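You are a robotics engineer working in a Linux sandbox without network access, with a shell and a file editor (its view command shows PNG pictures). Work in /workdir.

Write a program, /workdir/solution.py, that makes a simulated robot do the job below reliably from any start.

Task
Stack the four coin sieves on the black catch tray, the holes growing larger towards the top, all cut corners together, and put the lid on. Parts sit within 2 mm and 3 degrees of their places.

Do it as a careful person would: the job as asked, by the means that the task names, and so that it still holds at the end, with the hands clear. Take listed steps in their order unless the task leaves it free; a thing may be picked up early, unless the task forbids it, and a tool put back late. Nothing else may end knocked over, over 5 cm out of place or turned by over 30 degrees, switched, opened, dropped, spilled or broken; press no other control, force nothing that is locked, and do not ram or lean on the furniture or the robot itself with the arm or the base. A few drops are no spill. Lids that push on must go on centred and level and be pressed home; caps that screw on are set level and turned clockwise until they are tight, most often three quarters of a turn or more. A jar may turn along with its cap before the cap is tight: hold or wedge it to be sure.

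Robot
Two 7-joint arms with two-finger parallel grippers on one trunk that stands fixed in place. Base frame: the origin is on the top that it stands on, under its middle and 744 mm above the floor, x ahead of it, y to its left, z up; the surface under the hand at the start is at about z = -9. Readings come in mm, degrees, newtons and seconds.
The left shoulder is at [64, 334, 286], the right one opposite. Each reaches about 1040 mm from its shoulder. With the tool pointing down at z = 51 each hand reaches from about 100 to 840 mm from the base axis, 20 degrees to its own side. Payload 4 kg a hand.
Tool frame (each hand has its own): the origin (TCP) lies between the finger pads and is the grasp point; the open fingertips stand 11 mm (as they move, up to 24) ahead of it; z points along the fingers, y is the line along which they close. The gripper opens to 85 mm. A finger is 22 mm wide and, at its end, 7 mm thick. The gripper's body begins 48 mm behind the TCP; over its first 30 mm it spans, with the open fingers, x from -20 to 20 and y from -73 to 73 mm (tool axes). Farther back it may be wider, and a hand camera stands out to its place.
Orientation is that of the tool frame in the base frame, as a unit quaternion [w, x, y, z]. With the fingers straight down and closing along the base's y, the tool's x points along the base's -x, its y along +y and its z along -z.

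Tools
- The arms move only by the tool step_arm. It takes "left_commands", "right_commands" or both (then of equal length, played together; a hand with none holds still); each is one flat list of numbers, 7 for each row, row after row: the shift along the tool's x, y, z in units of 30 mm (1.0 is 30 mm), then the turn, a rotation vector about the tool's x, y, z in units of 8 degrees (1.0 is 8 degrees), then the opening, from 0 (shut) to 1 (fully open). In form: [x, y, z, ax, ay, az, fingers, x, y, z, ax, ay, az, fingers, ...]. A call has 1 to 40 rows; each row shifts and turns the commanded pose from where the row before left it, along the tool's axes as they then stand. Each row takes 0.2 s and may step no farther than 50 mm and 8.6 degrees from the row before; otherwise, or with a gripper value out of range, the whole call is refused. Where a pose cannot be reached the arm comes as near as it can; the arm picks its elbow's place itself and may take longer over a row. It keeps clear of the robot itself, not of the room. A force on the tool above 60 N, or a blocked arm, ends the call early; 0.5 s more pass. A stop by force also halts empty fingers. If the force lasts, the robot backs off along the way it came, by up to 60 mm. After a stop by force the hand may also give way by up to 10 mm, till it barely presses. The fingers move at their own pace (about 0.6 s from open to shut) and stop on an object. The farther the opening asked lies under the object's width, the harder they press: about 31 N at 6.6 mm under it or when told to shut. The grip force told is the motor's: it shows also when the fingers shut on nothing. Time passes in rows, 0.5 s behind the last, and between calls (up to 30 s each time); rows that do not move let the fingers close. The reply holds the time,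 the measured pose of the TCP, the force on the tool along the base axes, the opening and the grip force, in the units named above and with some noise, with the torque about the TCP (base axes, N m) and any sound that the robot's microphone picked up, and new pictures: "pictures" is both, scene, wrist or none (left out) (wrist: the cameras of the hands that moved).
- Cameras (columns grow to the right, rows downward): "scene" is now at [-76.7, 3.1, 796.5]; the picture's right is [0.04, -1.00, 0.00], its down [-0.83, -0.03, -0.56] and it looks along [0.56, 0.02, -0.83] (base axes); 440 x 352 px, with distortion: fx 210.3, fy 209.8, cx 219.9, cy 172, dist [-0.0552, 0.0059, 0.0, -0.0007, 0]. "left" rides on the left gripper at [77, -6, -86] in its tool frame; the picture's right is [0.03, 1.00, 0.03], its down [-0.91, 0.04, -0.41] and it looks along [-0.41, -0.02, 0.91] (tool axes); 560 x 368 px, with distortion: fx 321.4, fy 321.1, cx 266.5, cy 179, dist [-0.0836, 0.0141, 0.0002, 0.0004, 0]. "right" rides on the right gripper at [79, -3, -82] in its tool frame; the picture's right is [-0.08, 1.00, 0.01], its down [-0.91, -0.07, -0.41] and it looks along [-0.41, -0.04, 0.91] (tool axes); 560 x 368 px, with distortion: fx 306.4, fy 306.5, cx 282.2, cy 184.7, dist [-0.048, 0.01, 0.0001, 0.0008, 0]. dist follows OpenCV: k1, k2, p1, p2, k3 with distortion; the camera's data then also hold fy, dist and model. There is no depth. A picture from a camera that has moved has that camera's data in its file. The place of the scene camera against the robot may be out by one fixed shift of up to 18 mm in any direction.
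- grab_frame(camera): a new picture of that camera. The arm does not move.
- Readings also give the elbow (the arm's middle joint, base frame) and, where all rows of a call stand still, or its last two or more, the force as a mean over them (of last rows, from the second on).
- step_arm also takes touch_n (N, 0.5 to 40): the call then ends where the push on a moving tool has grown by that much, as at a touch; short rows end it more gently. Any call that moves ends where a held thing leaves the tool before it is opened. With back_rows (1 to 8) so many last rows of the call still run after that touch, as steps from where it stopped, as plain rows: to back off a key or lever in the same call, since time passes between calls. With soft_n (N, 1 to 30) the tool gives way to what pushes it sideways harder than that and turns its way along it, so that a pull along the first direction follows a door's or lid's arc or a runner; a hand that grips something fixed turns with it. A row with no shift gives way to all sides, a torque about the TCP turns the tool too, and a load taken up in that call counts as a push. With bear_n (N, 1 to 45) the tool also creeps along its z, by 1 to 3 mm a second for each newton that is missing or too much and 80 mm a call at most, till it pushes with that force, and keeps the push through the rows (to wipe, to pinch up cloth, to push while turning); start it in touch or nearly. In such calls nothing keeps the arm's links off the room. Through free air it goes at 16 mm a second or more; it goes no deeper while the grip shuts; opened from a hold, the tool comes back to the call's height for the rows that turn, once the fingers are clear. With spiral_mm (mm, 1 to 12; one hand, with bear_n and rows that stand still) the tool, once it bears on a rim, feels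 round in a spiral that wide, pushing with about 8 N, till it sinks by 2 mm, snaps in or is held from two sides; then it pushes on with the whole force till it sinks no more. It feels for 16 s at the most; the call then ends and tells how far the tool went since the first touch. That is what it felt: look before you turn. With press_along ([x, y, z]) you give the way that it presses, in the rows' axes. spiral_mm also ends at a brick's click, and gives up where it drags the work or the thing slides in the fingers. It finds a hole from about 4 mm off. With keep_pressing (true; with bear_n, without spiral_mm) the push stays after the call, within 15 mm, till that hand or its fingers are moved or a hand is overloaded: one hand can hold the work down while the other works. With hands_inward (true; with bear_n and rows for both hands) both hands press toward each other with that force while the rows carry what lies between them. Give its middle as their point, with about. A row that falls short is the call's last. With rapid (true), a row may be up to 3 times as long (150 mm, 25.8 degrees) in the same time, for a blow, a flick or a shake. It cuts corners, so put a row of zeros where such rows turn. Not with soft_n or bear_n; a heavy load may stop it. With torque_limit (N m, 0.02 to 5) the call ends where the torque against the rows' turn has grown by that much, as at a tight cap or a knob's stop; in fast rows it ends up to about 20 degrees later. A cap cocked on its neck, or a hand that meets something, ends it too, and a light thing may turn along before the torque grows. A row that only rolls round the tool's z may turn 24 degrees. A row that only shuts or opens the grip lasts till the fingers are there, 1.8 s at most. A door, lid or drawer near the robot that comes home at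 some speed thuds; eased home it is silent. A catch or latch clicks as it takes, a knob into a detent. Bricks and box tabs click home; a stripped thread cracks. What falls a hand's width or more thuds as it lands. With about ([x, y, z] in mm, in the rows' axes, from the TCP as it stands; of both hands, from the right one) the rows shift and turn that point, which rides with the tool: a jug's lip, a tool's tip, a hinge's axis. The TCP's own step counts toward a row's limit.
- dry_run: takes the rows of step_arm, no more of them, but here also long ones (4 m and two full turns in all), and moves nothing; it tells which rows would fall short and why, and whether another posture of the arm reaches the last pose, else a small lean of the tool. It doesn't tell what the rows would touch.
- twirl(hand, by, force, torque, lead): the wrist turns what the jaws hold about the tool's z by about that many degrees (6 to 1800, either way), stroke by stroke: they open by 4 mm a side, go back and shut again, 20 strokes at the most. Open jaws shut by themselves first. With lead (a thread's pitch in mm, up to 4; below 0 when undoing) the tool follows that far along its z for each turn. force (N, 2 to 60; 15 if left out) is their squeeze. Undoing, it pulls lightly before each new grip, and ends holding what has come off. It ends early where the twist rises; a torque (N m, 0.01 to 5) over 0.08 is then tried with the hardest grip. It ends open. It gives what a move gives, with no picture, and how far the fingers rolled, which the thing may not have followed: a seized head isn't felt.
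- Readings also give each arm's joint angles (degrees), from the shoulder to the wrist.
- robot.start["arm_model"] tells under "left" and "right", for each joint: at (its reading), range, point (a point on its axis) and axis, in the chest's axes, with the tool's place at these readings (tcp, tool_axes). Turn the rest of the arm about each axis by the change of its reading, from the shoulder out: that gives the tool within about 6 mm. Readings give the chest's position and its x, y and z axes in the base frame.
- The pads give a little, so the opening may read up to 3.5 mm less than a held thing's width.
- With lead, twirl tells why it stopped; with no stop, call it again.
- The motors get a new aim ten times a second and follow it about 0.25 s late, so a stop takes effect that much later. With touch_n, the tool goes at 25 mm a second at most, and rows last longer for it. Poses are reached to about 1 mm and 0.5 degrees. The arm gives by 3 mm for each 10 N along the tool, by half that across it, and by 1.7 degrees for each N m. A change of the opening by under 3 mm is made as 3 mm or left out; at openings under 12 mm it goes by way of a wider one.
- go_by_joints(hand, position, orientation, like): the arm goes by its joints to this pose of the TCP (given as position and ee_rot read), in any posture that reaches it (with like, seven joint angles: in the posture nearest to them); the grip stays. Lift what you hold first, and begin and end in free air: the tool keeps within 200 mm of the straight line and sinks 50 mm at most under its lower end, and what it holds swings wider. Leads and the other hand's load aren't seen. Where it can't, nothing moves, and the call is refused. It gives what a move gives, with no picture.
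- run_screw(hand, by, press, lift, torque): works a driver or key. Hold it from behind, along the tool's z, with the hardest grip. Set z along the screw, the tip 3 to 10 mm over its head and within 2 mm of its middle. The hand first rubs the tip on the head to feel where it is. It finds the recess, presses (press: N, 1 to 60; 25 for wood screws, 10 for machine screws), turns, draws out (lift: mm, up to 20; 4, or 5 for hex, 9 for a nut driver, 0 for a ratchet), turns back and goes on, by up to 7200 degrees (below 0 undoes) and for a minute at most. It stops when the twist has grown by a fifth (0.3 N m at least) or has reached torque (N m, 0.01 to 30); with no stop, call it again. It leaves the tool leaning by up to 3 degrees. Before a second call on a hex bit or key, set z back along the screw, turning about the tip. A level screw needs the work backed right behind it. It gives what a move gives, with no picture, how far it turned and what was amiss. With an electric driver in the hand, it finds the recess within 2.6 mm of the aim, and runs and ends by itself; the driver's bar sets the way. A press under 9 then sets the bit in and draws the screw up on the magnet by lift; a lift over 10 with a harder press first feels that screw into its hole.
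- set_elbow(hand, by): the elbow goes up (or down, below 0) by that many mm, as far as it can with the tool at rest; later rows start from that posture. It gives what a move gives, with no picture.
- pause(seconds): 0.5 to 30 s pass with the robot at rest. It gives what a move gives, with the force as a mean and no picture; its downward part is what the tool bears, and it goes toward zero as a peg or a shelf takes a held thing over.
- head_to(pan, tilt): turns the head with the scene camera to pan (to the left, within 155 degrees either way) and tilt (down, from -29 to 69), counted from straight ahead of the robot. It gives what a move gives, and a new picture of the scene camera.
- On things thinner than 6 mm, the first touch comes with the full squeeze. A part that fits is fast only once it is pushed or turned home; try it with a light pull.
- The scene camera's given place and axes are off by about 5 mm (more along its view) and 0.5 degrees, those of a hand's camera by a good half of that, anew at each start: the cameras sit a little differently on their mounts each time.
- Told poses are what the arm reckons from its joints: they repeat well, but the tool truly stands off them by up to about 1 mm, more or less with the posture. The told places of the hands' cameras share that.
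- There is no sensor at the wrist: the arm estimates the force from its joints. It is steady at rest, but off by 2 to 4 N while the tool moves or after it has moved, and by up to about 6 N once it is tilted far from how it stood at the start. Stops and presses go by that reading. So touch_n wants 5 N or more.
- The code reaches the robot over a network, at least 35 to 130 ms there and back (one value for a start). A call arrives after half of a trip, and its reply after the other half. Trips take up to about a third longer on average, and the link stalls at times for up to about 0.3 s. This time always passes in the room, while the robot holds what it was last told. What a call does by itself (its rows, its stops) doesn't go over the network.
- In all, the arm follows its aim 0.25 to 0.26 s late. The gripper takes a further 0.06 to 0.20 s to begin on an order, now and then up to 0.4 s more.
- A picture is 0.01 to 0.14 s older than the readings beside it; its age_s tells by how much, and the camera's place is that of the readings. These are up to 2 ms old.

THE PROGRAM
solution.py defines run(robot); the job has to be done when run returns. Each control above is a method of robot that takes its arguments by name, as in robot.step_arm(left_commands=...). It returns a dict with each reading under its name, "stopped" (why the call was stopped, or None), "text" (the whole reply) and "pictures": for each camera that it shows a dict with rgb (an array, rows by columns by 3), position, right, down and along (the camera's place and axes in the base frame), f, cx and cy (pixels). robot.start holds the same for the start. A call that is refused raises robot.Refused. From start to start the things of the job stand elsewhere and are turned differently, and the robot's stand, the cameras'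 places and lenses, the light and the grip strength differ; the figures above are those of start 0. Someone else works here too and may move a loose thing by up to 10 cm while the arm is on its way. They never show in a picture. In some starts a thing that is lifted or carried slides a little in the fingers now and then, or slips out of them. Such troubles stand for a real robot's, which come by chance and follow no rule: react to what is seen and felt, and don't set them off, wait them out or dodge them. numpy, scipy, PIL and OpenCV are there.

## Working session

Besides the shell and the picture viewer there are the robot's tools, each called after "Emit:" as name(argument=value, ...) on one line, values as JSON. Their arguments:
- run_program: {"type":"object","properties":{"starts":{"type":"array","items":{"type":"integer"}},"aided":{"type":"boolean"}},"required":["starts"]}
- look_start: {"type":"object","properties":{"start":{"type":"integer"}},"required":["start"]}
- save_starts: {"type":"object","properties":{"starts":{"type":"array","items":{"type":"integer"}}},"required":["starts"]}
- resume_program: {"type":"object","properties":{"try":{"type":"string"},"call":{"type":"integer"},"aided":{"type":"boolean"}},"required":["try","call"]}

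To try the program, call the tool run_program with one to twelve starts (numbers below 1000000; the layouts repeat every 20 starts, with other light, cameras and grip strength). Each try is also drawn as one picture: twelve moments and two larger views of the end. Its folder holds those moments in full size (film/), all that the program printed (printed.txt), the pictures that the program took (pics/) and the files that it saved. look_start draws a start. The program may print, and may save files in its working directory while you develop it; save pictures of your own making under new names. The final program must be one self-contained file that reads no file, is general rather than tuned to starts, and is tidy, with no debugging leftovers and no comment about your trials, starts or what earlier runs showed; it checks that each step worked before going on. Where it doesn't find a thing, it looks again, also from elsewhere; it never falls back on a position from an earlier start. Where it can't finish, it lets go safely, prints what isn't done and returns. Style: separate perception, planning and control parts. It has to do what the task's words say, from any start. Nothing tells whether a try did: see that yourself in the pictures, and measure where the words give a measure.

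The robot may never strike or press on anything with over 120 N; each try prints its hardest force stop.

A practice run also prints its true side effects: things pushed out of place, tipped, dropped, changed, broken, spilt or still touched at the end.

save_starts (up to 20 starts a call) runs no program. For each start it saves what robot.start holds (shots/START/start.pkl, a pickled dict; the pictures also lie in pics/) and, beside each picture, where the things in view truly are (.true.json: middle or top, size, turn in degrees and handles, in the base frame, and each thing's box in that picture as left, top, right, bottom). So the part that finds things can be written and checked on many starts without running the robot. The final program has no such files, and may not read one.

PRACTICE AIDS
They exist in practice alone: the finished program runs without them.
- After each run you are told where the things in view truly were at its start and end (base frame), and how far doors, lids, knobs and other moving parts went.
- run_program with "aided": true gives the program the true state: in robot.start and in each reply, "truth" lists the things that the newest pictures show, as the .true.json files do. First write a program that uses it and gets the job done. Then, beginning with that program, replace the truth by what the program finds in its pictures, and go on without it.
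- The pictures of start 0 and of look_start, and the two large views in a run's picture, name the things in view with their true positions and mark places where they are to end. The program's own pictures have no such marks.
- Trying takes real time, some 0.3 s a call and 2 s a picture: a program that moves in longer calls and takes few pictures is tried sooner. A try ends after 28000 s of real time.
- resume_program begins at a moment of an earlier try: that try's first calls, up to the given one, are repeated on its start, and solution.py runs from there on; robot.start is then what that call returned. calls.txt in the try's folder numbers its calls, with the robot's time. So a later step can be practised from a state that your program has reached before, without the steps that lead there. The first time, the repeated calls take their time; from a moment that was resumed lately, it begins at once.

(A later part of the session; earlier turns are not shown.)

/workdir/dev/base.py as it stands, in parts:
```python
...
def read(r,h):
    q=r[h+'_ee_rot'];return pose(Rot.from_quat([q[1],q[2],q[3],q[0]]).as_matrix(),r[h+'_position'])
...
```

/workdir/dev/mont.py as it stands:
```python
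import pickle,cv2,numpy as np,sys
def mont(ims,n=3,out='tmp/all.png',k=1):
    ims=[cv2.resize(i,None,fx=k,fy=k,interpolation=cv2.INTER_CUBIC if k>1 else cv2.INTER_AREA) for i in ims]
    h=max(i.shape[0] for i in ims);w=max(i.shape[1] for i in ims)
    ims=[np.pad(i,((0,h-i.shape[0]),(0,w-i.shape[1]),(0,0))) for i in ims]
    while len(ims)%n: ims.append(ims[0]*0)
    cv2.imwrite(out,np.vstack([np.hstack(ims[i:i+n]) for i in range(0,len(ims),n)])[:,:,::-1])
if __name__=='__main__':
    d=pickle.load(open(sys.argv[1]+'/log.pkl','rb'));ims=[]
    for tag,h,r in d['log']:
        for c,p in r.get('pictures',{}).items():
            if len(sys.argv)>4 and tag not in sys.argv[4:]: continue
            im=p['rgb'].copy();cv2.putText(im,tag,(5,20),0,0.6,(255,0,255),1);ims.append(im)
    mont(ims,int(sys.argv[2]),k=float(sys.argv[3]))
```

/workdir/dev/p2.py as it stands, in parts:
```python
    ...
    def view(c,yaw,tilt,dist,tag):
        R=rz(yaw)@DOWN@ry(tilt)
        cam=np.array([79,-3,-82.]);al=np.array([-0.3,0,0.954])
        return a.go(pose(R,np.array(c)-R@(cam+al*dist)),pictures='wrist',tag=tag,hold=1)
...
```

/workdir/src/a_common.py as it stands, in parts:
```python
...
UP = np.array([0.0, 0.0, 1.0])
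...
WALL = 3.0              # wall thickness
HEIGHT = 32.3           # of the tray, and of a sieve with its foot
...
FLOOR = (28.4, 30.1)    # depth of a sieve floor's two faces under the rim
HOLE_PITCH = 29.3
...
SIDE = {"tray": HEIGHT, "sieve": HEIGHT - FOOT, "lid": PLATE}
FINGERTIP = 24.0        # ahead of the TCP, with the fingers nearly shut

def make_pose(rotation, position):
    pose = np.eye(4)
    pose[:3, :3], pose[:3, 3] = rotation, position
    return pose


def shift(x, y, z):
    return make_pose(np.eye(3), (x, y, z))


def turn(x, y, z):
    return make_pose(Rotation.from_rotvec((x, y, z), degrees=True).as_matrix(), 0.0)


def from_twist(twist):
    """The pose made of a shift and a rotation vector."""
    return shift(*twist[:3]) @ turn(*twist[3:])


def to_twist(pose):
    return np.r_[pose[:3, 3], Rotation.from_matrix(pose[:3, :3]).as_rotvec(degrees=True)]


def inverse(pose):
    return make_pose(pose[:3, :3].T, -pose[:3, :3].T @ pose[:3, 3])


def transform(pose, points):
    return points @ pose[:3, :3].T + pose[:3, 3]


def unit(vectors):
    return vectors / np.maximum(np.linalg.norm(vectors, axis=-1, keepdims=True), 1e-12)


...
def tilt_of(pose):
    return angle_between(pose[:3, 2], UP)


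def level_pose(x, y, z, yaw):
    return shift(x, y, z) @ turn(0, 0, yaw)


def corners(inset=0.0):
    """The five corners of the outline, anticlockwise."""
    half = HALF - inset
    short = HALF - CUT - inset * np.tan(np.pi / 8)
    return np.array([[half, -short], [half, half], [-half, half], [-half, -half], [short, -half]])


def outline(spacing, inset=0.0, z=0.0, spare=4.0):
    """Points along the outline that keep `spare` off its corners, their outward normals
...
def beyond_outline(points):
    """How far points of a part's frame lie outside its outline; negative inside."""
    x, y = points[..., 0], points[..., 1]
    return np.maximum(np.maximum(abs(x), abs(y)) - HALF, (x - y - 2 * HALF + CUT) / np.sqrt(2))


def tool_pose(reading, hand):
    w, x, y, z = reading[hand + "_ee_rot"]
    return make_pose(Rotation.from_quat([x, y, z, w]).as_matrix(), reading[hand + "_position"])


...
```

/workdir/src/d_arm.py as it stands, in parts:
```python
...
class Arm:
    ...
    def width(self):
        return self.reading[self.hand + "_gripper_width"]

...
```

View /workdir/tmp/all.png

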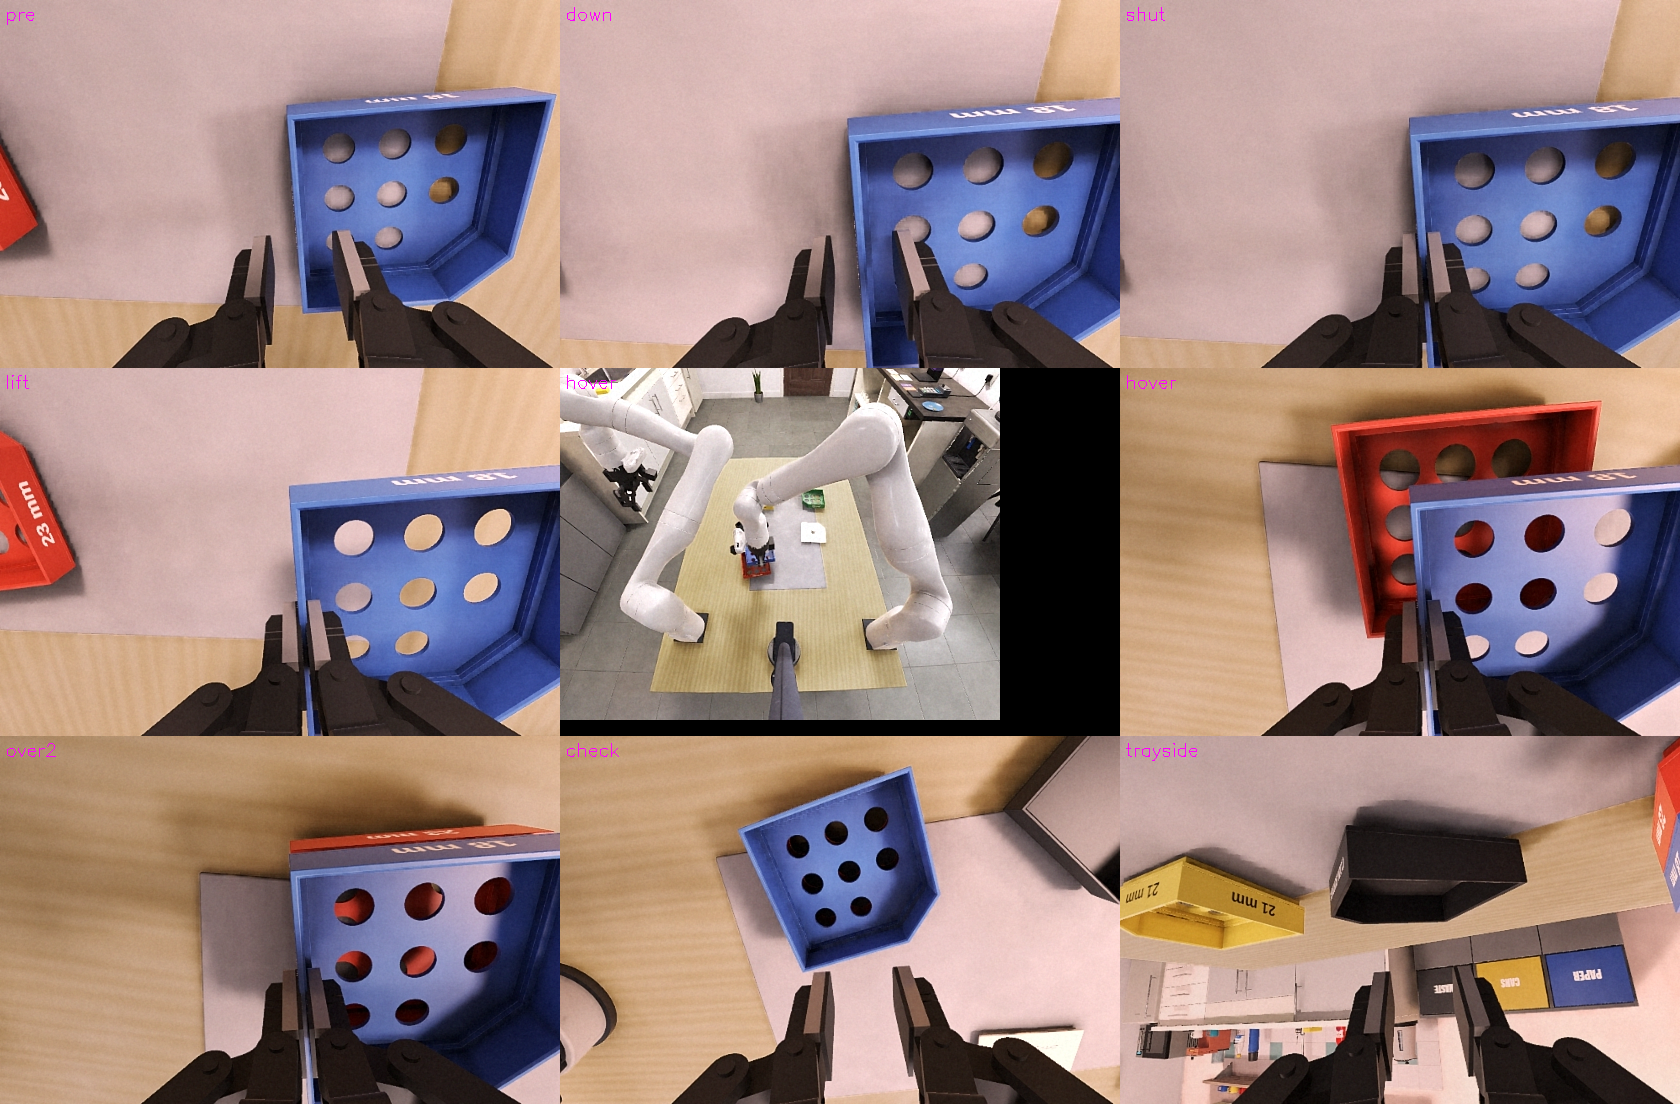

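```bash
cd /workdir; sed -i "s/for tag,h,r in d\['log'\]:/for tag,*_,r in d['log']:/" dev/mont.py; cat > src/b_see.py <<'EOF'
# ======================================================================================
# Perception
# ======================================================================================

EDGE_WEIGHTS = np.float32([1.0, 2.5, 2.5])     # cameras blur chroma more than luma
HOLE_CENTRES = HOLE_PITCH * np.array([(x, y, 0) for x in (-1, 0, 1) for y in (-1, 0, 1)
                                      if (x, y) != (1, -1)])


def sample(image, pixels):
    pixels = np.asarray(pixels, np.float32)
    grid = pixels if pixels.ndim == 3 else pixels[None]
    values = cv2.remap(image, grid, None, cv2.INTER_LINEAR, borderMode=cv2.BORDER_REPLICATE)
    return values if pixels.ndim == 3 else values[0]


def circle(count):
    angles = np.arange(count) * 2 * np.pi / count
    return np.c_[np.cos(angles), np.sin(angles), np.zeros(count)]


class Shape:
    """The edges of a part, as points with the normals of the two faces that meet there."""

    def __init__(self, kind, hole=0.0, seated=False, spacing=5.0):
        self.kind = kind
        rim, out, sides = outline(spacing)
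        edges = [(rim, UP, -UP if kind == "lid" else out, out, sides)]
        if kind == "sieve" and not seated:
            slant = unit(6.0 * out - 3.9 * UP)
            edges.append((rim - SIDE[kind] * UP, out, slant, out, sides))
            edges.append((rim * 0.93 - (HEIGHT - 0.8) * UP, slant, -UP, out, sides))
        elif kind != "lid":
            edges.append((rim - SIDE[kind] * UP, out, -UP, out, sides))
        ring = circle(int(70 / spacing))
        for centre, (depth, face) in product(HOLE_CENTRES if hole else [], zip(FLOOR, (UP, -UP))):
            edges.append((centre + ring * hole / 2 - depth * UP, face, -ring, -ring, -1))
        self.points, self.first, self.second, out = (
            np.vstack([np.broadcast_to(edge[i], edge[0].shape) for edge in edges]) for i in range(4))
        self.sides = np.concatenate([np.broadcast_to(edge[4], len(edge[0])) for edge in edges])
        self.along = np.cross(UP, out)
        self.outward = out if kind == "lid" else unit(self.first + self.second)

    def silhouette(self, eye):
        """Which of the points part the thing from its background, seen from the eye."""
        rays = eye - self.points
        shown = ((rays * self.first).sum(-1) > 0) != ((rays * self.second).sum(-1) > 0)
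        at_rim = self.points - rays * self.points[:, 2:] / np.maximum(rays[..., 2:], 1e-6)
        past_walls = (rays[..., 2] < 0) | (beyond_outline(at_rim) < -WALL - 1.5)
        return shown & ((self.sides >= 0) | past_walls)


class View:
    """A picture of a hand's camera. Points are given in the camera's frame."""

    def __init__(self, reading, hand):
        picture = reading["pictures"][hand]
        axes = np.column_stack([picture[key] for key in ("right", "down", "along")])
        self.hand = hand
        self.told = make_pose(Rotation.from_matrix(axes).as_matrix(), picture["position"])
        self.tool = tool_pose(reading, hand)
        self.focal = np.array([picture["f"], picture.get("fy", picture["f"])])
        self.centre = np.array([picture["cx"], picture["cy"]])
        self.distortion = picture.get("dist", np.zeros(5))
        colours = cv2.cvtColor(np.asarray(picture["rgb"], np.uint8), cv2.COLOR_RGB2YCrCb)
        self.colours = cv2.GaussianBlur(colours - np.float32([0, 128, 128]), (0, 0), 0.7)
        self.slopes = [cv2.Sobel(self.colours * EDGE_WEIGHTS / 8, -1, *order)
                       for order in ((1, 0), (0, 1))]
        self.grain = np.median(np.linalg.norm(self.slopes[0], axis=2))
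        self.clear = np.zeros(colours.shape[:2], np.float32)
        self.clear[3:-3, 3:-3] = 1.0
        self.hide_fingers(reading[hand + "_gripper_width"])

    def project(self, points):
        k1, k2, p1, p2, k3 = self.distortion
        depth = np.maximum(points[..., 2], 1.0)
        x, y = np.clip(points[..., 0] / depth, -3, 3), np.clip(points[..., 1] / depth, -3, 3)
        r2 = x * x + y * y
        radial = 1 + r2 * (k1 + r2 * (k2 + r2 * k3))
        bent = np.stack([x * radial + 2 * p1 * x * y + p2 * (r2 + 2 * x * x),
                         y * radial + 2 * p2 * x * y + p1 * (r2 + 2 * y * y)], axis=-1)
        return bent * self.focal + self.centre

    def shows(self, pixels):
        return sample(self.clear, pixels) > 0.99

    def hide(self, points):
        """Marks the picture as covered by the convex body that has these corners."""
        hull = cv2.convexHull(np.int32(self.project(points)))
        cv2.fillConvexPoly(self.clear, hull, 0.0)
        cv2.polylines(self.clear, [hull], True, 0.0, 7)

    def hide_fingers(self, width):
        tip = FINGERTIP + 2.0 - 13.0 * (width / 85.0) ** 2.5
        inner = width / 2 - 3.0
        pad = product((-14, 14), (inner, inner + 19), (tip, tip - 42))
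        links = [*product((-18, 18), (inner, inner + 28), [tip - 36]),
                 *product((-24, 24), (0, inner + 50), [-55])]
        for body, side in product((list(pad), links), (1, -1)):
            self.hide(transform(inverse(self.told) @ self.tool, np.multiply(body, (1, side, 1))))

    def edge_strength(self, pixels, normals):
        """How sharply the colour changes along the normals rather than across them."""
        by_x, by_y = (sample(slope, pixels) for slope in self.slopes)
        x, y = normals[..., :1], normals[..., 1:]
        return (np.linalg.norm(by_x * x + by_y * y, axis=-1)
                - 0.5 * np.linalg.norm(by_x * y - by_y * x, axis=-1))

    def find_edges(self, pixels, normals, reach, outermost):
        """The distance along each normal to a clear edge, or NaN. Of several it takes the
        outermost where asked (a rim has creases just inside its edge), else the innermost."""
        steps = np.arange(-np.ceil(2 * reach) - 1, np.ceil(2 * reach) + 2) / 2
        line = pixels[:, None] + steps[:, None] * normals[:, None]
        strength = self.edge_strength(line, normals[:, None])
        before, middle, after = strength[:, :-2], strength[:, 1:-1], strength[:, 2:]
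        peaks = middle * ((middle >= before) & (middle > after) & self.shows(line)[:, 1:-1])
        clear = peaks > np.maximum(0.4 * peaks.max(axis=1, keepdims=True), 1.0 + 1.5 * self.grain)
        order = np.arange(1, clear.shape[1] + 1)
        at = np.arange(len(pixels)), (clear * np.where(outermost[:, None], order, order[::-1])).argmax(1)
        curve = np.minimum(before[at] - 2 * middle[at] + after[at], -1e-6)
        offsets = steps[1:-1][at[1]] + 0.25 * (before[at] - after[at]) / curve
        return np.where(clear.any(axis=1), offsets, np.nan)

    def colour_at(self, points):
        pixels = self.project(points)
        shown = self.shows(pixels)
        return np.median(sample(self.colours, pixels)[shown], axis=0) if shown.any() else np.zeros(3)


@dataclass
class Sighting:
    pose: np.ndarray        # of the part at scale 1, in the camera's frame
    spread: np.ndarray      # covariance of that pose, in the part's frame
    matched: float          # share of the edge points in view that lie on an edge
    in_view: float          # share of the edge points that are in view
    sides: int              # sides of the outline that were found

    @property
    def merit(self):
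        return (self.matched - 0.4) * np.sqrt(self.in_view)


NUDGES = [from_twist(0.01 * axis) for axis in np.eye(6)]
LOOSE_FIT = np.diag(1 / np.array([10.0, 10.0, 15.0, 8.0, 8.0, 8.0, 0.3]) ** 2)


def fit_shape(view, shape, start, reaches=(5.0, 4.0, 2.5, 1.0, 0.7)):
    """Draws a shape onto the edges in the picture, searching ever less far (mm) for them.
    A seventh unknown takes up the amount by which blur makes the part look fatter."""
    pose, fatter = start, 0.0
    for reach in reaches:
        chosen = np.flatnonzero(shape.silhouette(inverse(pose)[:3, 3]))
        shown = view.shows(view.project(transform(pose, shape.points[chosen])))
        chosen = chosen[shown]
        if len(chosen) < 20:
            return None
        points, sides = shape.points[chosen], shape.sides[chosen]
        pixels = view.project(transform(pose, points))
        along, outward = (view.project(transform(pose, points + 0.1 * way[chosen])) - pixels
                          for way in (shape.along, shape.outward))
        normals = unit(along[:, ::-1] * (1, -1))
        normals *= np.sign((normals * outward).sum(1, keepdims=True))
        span = max(reach * view.focal[0] / np.linalg.norm(pose[:3, 3]), 1.5)
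        offsets = view.find_edges(pixels, normals, span, (sides >= 0) & (shape.kind != "lid"))
        found = np.isfinite(offsets)
        offsets = np.nan_to_num(offsets) - fatter
        moves = [(view.project(transform(pose @ nudge, points)) - pixels) * 100 for nudge in NUDGES]
        slopes = np.column_stack([(move * normals).sum(1) for move in moves] + [np.ones(len(points))])
        strayed = np.r_[to_twist(inverse(start) @ pose), fatter]
        step = np.zeros(7)
        for tolerance in np.geomspace(span, 0.7, 6):
            weights = found / (1 + ((offsets - slopes @ step) / tolerance) ** 2) ** 2 / 1.5 ** 2
            information = (slopes.T * weights) @ slopes + LOOSE_FIT
            step = np.linalg.solve(information, (slopes.T * weights) @ offsets - LOOSE_FIT @ strayed)
        pose, fatter = pose @ from_twist(step[:6]), fatter + step[6]
    hits = found & (abs(offsets - slopes @ step) < 1.0)
    whole = sum(hits[sides == side].sum() > max(3, 0.5 * (sides == side).sum()) for side in range(5))
    return Sighting(pose, np.linalg.inv(information)[:6, :6], hits.mean(), shown.mean(), whole)


def measure_holes(view, pose):
    """The diameter of the holes of the sieve seen at this pose, or 0 if there are none."""
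    radii = np.arange(5.0, 14.5, 0.1)
    spokes = np.tile(circle(24), (len(HOLE_CENTRES), 1))
    centres = np.repeat(HOLE_CENTRES, 24, axis=0)
    eye = inverse(pose)[:3, 3]
    centres[:, 2] = np.where(((eye - centres) * spokes).sum(1) > 0, -FLOOR[0], -FLOOR[1])
    pixels = view.project(transform(pose, centres[:, None] + radii[:, None] * spokes[:, None]))
    pixels = pixels[view.shows(pixels).all(axis=1)]
    if len(pixels) < 48:
        return 0.0
    strength = view.edge_strength(pixels, unit(pixels[:, -1:] - pixels[:, :1]))
    profile = ndimage.gaussian_filter1d(strength.mean(axis=0), 3.0)
    best = profile.argmax()
    return 2 * radii[best] if np.median(strength[:, best]) > 2.0 + 2 * view.grain else 0.0


def measure_colour(view, pose):
    """The colour of the part seen at this pose."""
    return view.colour_at(transform(pose, np.vstack([outline(6.0, i)[0] for i in (2, 5, 8, 11)])))


def chroma(colour):
    return colour[..., 1:] / (colour[..., :1] + 20.0)


class TopView:
    """A picture's edges, sorted by direction, as they fall on a level plane."""

    CELL, DIRECTIONS, SLIDE = 2.5, 16, 12

    def __init__(self, view, camera, height, extent=560.0):
        self.eye, self.height = camera[:3, 3], height
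        ticks = np.arange(-extent, extent, self.CELL / 2) - self.CELL / 4
        self.corner = self.eye[:2] - extent
        x, y = np.meshgrid(self.eye[0] + ticks, self.eye[1] + ticks)
        pixels = view.project(transform(inverse(camera), np.dstack([x, y, np.full_like(x, height)])))
        blur = 0.25 * self.CELL * view.focal[0] / max(self.eye[2] - height, 50.0)
        colours = sample(cv2.GaussianBlur(view.colours, (0, 0), blur), pixels)
        by_x, by_y = (cv2.Sobel(colours * EDGE_WEIGHTS / 8, -1, *order) for order in ((1, 0), (0, 1)))
        shown = np.float32(view.shows(pixels))
        weight = shown / ((by_x ** 2 + by_y ** 2).sum(2) + 60.0)
        straight, slanted, self.shown, self.colours = (
            cv2.resize(cv2.GaussianBlur(layer, (0, 0), 1.3), None, fx=0.5, fy=0.5)
            for layer in ((by_x ** 2 - by_y ** 2).sum(2) * weight, 2 * (by_x * by_y).sum(2) * weight,
                          shown, colours))
        edges = [np.maximum(straight * c + slanted * s - 0.5 * np.hypot(straight, slanted), 0) * 2
                 for c, s, _ in circle(self.DIRECTIONS)]
        size = 2 * self.SLIDE + 1
        self.windows = np.lib.stride_tricks.sliding_window_view(np.float32(edges), (size, size), (1, 2))

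    def places(self):
        """Points in view, so spaced that sliding about them covers the plane."""
        stride = 2 * self.SLIDE
        cells = np.argwhere(self.shown[::stride, ::stride] > 0.5)[:, ::-1]
        return self.corner + cells * stride * self.CELL

    def match(self, shape, poses, scale):
        """Slides the shape sideways from each pose to where it fits best: scores and poses."""
        poses = np.array(poses)
        turns, places = poses[:, :3, :3], poses[:, None, :3, 3]
        shown = shape.silhouette((self.eye - places) @ turns / scale)
        rays = scale * shape.points @ turns.transpose(0, 2, 1) + places - self.eye
        ahead = rays + shape.along @ turns.transpose(0, 2, 1)
        depth = self.height - self.eye[2]
        flat, flat_ahead = (ray[..., :2] * depth / ray[..., 2:] for ray in (rays, ahead))
        along = flat_ahead - flat
        ways = np.rint(np.arctan2(along[..., 0], -along[..., 1]) / np.pi * self.DIRECTIONS)
        ways = ways.astype(int) % self.DIRECTIONS
        cells = np.rint((flat + self.eye[:2] - self.corner) / self.CELL).astype(int) - self.SLIDE
        cells = np.clip(cells, 0, self.windows.shape[1] - 1)
        scores = np.zeros(len(poses))
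        for i, used in enumerate(shown):
            fits = self.windows[ways[i, used], cells[i, used, 1], cells[i, used, 0]].sum(0)
            row, column = divmod(fits.argmax(), len(fits))
            scores[i] = fits[row, column] / (used.sum() + 5)
            slide = (np.array([column, row]) - self.SLIDE) * self.CELL
            poses[i, :2, 3] += slide * (poses[i, 2, 3] - self.eye[2]) / depth
        return scores, poses


def best_distinct(scores, poses, count, apart=12.0, turned=15.0):
    """The best few poses that differ from one another."""
    scores, chosen = scores.copy(), []
    while len(chosen) < count and scores.max(initial=0.0) > 0.15:
        best = poses[scores.argmax()]
        chosen.append(best)
        alike = (poses[:, :3, :3] * best[:3, :3]).sum((1, 2)) > 1 + 2 * np.cos(np.radians(turned))
        scores[alike & (np.linalg.norm(poses[:, :3, 3] - best[:3, 3], axis=1) < apart)] = 0.0
    return chosen


EOF
cat > dev/lib.py <<'EOF'
import sys,glob,pickle,time,os
os.environ['OMP_NUM_THREADS']='1'
sys.path.insert(0,'/workdir/dev');sys.path.insert(0,'/workdir/tmp')
open('/workdir/tmp/sol.py','w').write(''.join(open(f).read() for f in sorted(glob.glob('/workdir/src/*.py'))))
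from sol import *
import sol
from mont import mont
np.set_printoptions(precision=2,suppress=True,linewidth=200)
HOLES={'blue':16.9,'yellow':19.6,'red':21.6,'green':24.7}
def kind(n): return {'catch':'tray','sorter':'lid'}.get(n,'sieve')
def truths(r):
    out={}
    for x in r.get('truth') or []:
        n=x['name'].split()[0]
        if n in HOLES or n in('catch','sorter'):
            s=x['size'][0]/110
            out[n]=(level_pose(*x['centre'],x['yaw'])@shift(0,0,(16.15 if n!='sorter' else -6.8)*s),s,x['tilt'])
    return out
def views(run):
    d=pickle.load(open(run+'/log.pkl','rb'))
    for i,(tag,*_,r) in enumerate(d['log']):
        for h in r.get('pictures') or {}:
            if h!='scene': yield i+1,tag,r,h
def draw(r,h,items,k=1,text='',mask=True):
    v=View(r,h);im=r['pictures'][h]['rgb'].copy()
    if mask: im[v.clear==0]=im[v.clear==0]//2+np.uint8([60,0,60])
    im=cv2.resize(im,None,fx=k,fy=k,interpolation=cv2.INTER_CUBIC)
    for sh,p in items:
        for a in v.project(transform(p,sh.points[sh.silhouette(inverse(p)[:3,3])])): cv2.circle(im,tuple(int(round((z+.5)*k-.5)) for z in a),1,(0,255,255),-1)
    cv2.putText(im,text,(5,15),0,.5,(255,0,255),1);return im
EOF
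cat > tmp/t1.py <<'EOF'
import sys;sys.path.insert(0,'dev')
from lib import *
from collections import defaultdict
st=defaultdict(list);ims=[]
for run in sorted(glob.glob('runs/00[56]_*')):
    for i,tag,r,h in views(run):
        w=tag.split();tr=truths(r);v=View(r,h)
        if w[0]=='survey': continue
        for j,n in enumerate(w[1:]):
            if n not in tr: continue
            T,s,tilt=tr[n]
            if tilt>6: continue
            sh=Shape(kind(n),HOLES.get(n,0),seated=w[0]=='check' or j==1)
            def rel(T):
                Z=inverse(v.told)@T;Z[:3,3]/=s;return Z
            t0=time.time()
            top=TopView(v,v.told,T[2,3],280)
            sc,ps=top.match(Shape(kind(n),HOLES.get(n,0),seated=w[0]=='check' or j==1,spacing=9),[T@turn(0,0,a) for a in(-3,0,3)],s)
            f=fit_shape(v,sh,rel(ps[sc.argmax()]))
            if f is None: print('none',run,tag,n);continue
            Z=f.pose.copy();Z[:3,3]*=s;E=v.told@Z
            e=v.tool[:3,:3].T@(E-T)[:3,3];yaw=to_twist(inverse(T)@E)[5]
            st[(w[0]+str(j),n)].append([sc.max(),f.matched,f.in_view,f.sides,abs(tilt_of(E)-tilt),abs(yaw),abs(e[2]),measure_holes(v,f.pose)])
            if f.matched<.72 or abs(tilt_of(E)-tilt)>2: ims.append(draw(r,h,[(sh,f.pose)],1,f'{run[5:]} {tag} {n} m{f.matched:.2f} t{tilt_of(E):.1f}/{tilt}'))
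            if w[0]=='hover' and j==0: v.hide(transform(f.pose,np.vstack([outline(30,0,z,0)[0] for z in(0,-SIDE[kind(n)])])))
for k,a in sorted(st.items()): a=np.array(a);print(k,len(a),'min',a.min(0)[[0,1,2,3,7]],'med',np.median(a,0)[[0,1,4,7]],'max',a.max(0)[4:])
print(len(ims),time.time()-t0);mont(ims[:9],3)
EOF
time python3 tmp/t1.py
```

```text
none runs/006_start12 hover green red red
none runs/006_start4 hover yellow blue blue
none runs/006_start7 hover red yellow yellow
('check0', 'blue') 11 min [ 0.49  0.89  1.    4.   16.  ] med [ 0.66  1.    0.4  16.6 ] max [ 0.68  0.64 14.91 16.8 ]
('check0', 'catch') 4 min [0.55 0.69 1.   3.   0.  ] med [0.62 0.83 0.73 0.  ] max [8.38 0.63 2.87 0.  ]
('check0', 'green') 6 min [ 0.62  0.86  1.    4.   23.8 ] med [ 0.7   0.99  0.31 24.2 ] max [ 0.83  0.31  5.84 24.4 ]
('check0', 'red') 7 min [ 0.66  0.93  1.    4.   21.  ] med [ 0.69  0.96  0.42 21.2 ] max [ 0.68  0.36  5.99 21.4 ]
('check0', 'sorter') 6 min [0.54 1.   1.   5.   0.  ] med [0.59 1.   0.38 0.  ] max [0.78 0.47 4.2  0.  ]
('check0', 'yellow') 9 min [ 0.48  0.99  1.    5.   18.6 ] med [ 0.69  1.    0.7  19.  ] max [ 1.17  0.67 14.58 19.2 ]
('dropped0', 'blue') 4 min [ 0.54  0.88  0.96  3.   16.4 ] med [ 0.62  0.94  0.91 16.5 ] max [ 2.06  0.41  7.65 16.8 ]
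('dropped0', 'green') 4 min [ 0.62  0.95  1.    5.   23.8 ] med [ 0.65  1.    0.42 24.3 ] max [ 0.72  0.45  1.5  24.6 ]
('dropped0', 'red') 2 min [ 0.76  1.    1.    5.   21.  ] med [ 0.77  1.    0.03 21.2 ] max [ 0.06  0.38  6.64 21.4 ]
('dropped0', 'yellow') 2 min [ 0.73  1.    1.    5.   19.4 ] med [ 0.73  1.    0.23 19.5 ] max [ 0.28  0.14  3.67 19.6 ]
('hover0', 'blue') 13 min [ 0.14  0.75  0.5   2.   16.6 ] med [ 0.3   0.82  0.96 17.  ] max [ 1.63  0.54 14.31 17.4 ]
('hover0', 'catch') 4 min [0.11 0.67 0.27 1.   0.  ] med [0.14 0.75 0.49 0.  ] max [5.14 2.11 2.13 0.  ]
('hover0', 'green') 8 min [0.26 0.25 0.5  1.   0.  ] med [ 0.36  0.83  0.72 24.4 ] max [ 4.02  0.88  5.66 25.  ]
('hover0', 'red') 9 min [ 0.24  0.81  0.48  2.   21.4 ] med [ 0.31  0.86  0.27 21.4 ] max [ 1.35  0.34  5.72 21.6 ]
('hover0', 'sorter') 6 min [0.29 0.93 0.57 3.   0.  ] med [0.31 1.   0.46 0.  ] max [0.61 0.54 4.36 0.  ]
('hover0', 'yellow') 10 min [ 0.19  0.71  0.53  2.   19.2 ] med [ 0.31  0.81  0.8  19.6 ] max [ 1.38  0.58 14.58 20.  ]
('hover1', 'blue') 9 min [0.12 0.57 0.34 2.   0.  ] med [ 0.29  0.99  0.47 16.8 ] max [ 1.62  0.86 11.04 16.8 ]
('hover1', 'catch') 13 min [0.16 0.46 0.26 1.   0.  ] med [0.21 1.   0.86 0.  ] max [5.14 0.96 8.92 0.  ]
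('hover1', 'green') 6 min [0.11 0.84 0.16 0.   0.  ] med [0.16 0.97 0.89 0.  ] max [ 1.42  0.47  6.1  24.4 ]
('hover1', 'red') 7 min [0.1  0.54 0.13 0.   0.  ] med [ 0.23  1.    0.42 21.4 ] max [ 1.74  2.64  6.11 21.6 ]
('hover1', 'yellow') 7 min [0.2  0.99 0.32 2.   0.  ] med [ 0.24  1.    0.48 19.4 ] max [ 0.75  0.24  6.01 19.6 ]
('look0', 'blue') 13 min [ 0.44  0.92  1.    4.   16.6 ] med [ 0.66  1.    0.35 16.8 ] max [ 0.78  0.69 13.64 17.2 ]
('look0', 'catch') 30 min [0.47 0.64 0.92 4.   0.  ] med [0.6  0.93 0.86 0.  ] max [7.32 0.93 5.59 0.  ]
('look0', 'green') 8 min [ 0.63  0.9   1.    4.   24.4 ] med [ 0.66  1.    0.28 24.5 ] max [ 0.59  0.49  6.7  24.6 ]
('look0', 'red') 9 min [ 0.69  0.98  0.97  5.   21.2 ] med [ 0.72  1.    0.3  21.4 ] max [ 0.61  0.69  7.03 21.6 ]
('look0', 'sorter') 6 min [0.57 1.   0.99 5.   0.  ] med [0.61 1.   0.33 0.  ] max [0.42 0.6  4.38 0.  ]
('look0', 'yellow') 10 min [ 0.53  1.    1.    5.   19.2 ] med [ 0.71  1.    0.41 19.5 ] max [ 0.56  0.55 13.9  19.6 ]
('pre0', 'blue') 14 min [ 0.15  0.88  0.23  1.   17.  ] med [ 0.48  0.97  0.27 17.2 ] max [ 0.73  0.69 14.06 17.4 ]
('pre0', 'catch') 4 min [0.31 0.86 0.67 3.   0.  ] med [0.41 0.99 0.54 0.  ] max [4.73 0.48 4.15 0.  ]
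('pre0', 'green') 8 min [ 0.42  0.94  0.72  3.   24.8 ] med [ 0.49  0.98  0.39 24.8 ] max [ 0.61  0.51  6.32 25.  ]
('pre0', 'red') 9 min [ 0.39  0.89  0.69  3.   21.8 ] med [ 0.53  0.97  0.29 21.8 ] max [ 0.57  0.7   6.28 22.  ]
('pre0', 'sorter') 6 min [0.4  1.   0.71 4.   0.  ] med [0.44 1.   0.22 0.  ] max [0.58 0.55 4.71 0.  ]
('pre0', 'yellow') 10 min [ 0.27  0.92  0.76  3.   19.6 ] med [ 0.51  0.98  0.34 19.8 ] max [ 0.62  0.54 13.88 20.  ]
20 0.040660858154296875
real	0m14.967s
user	0m14.508s
sys	0m1.096s
```

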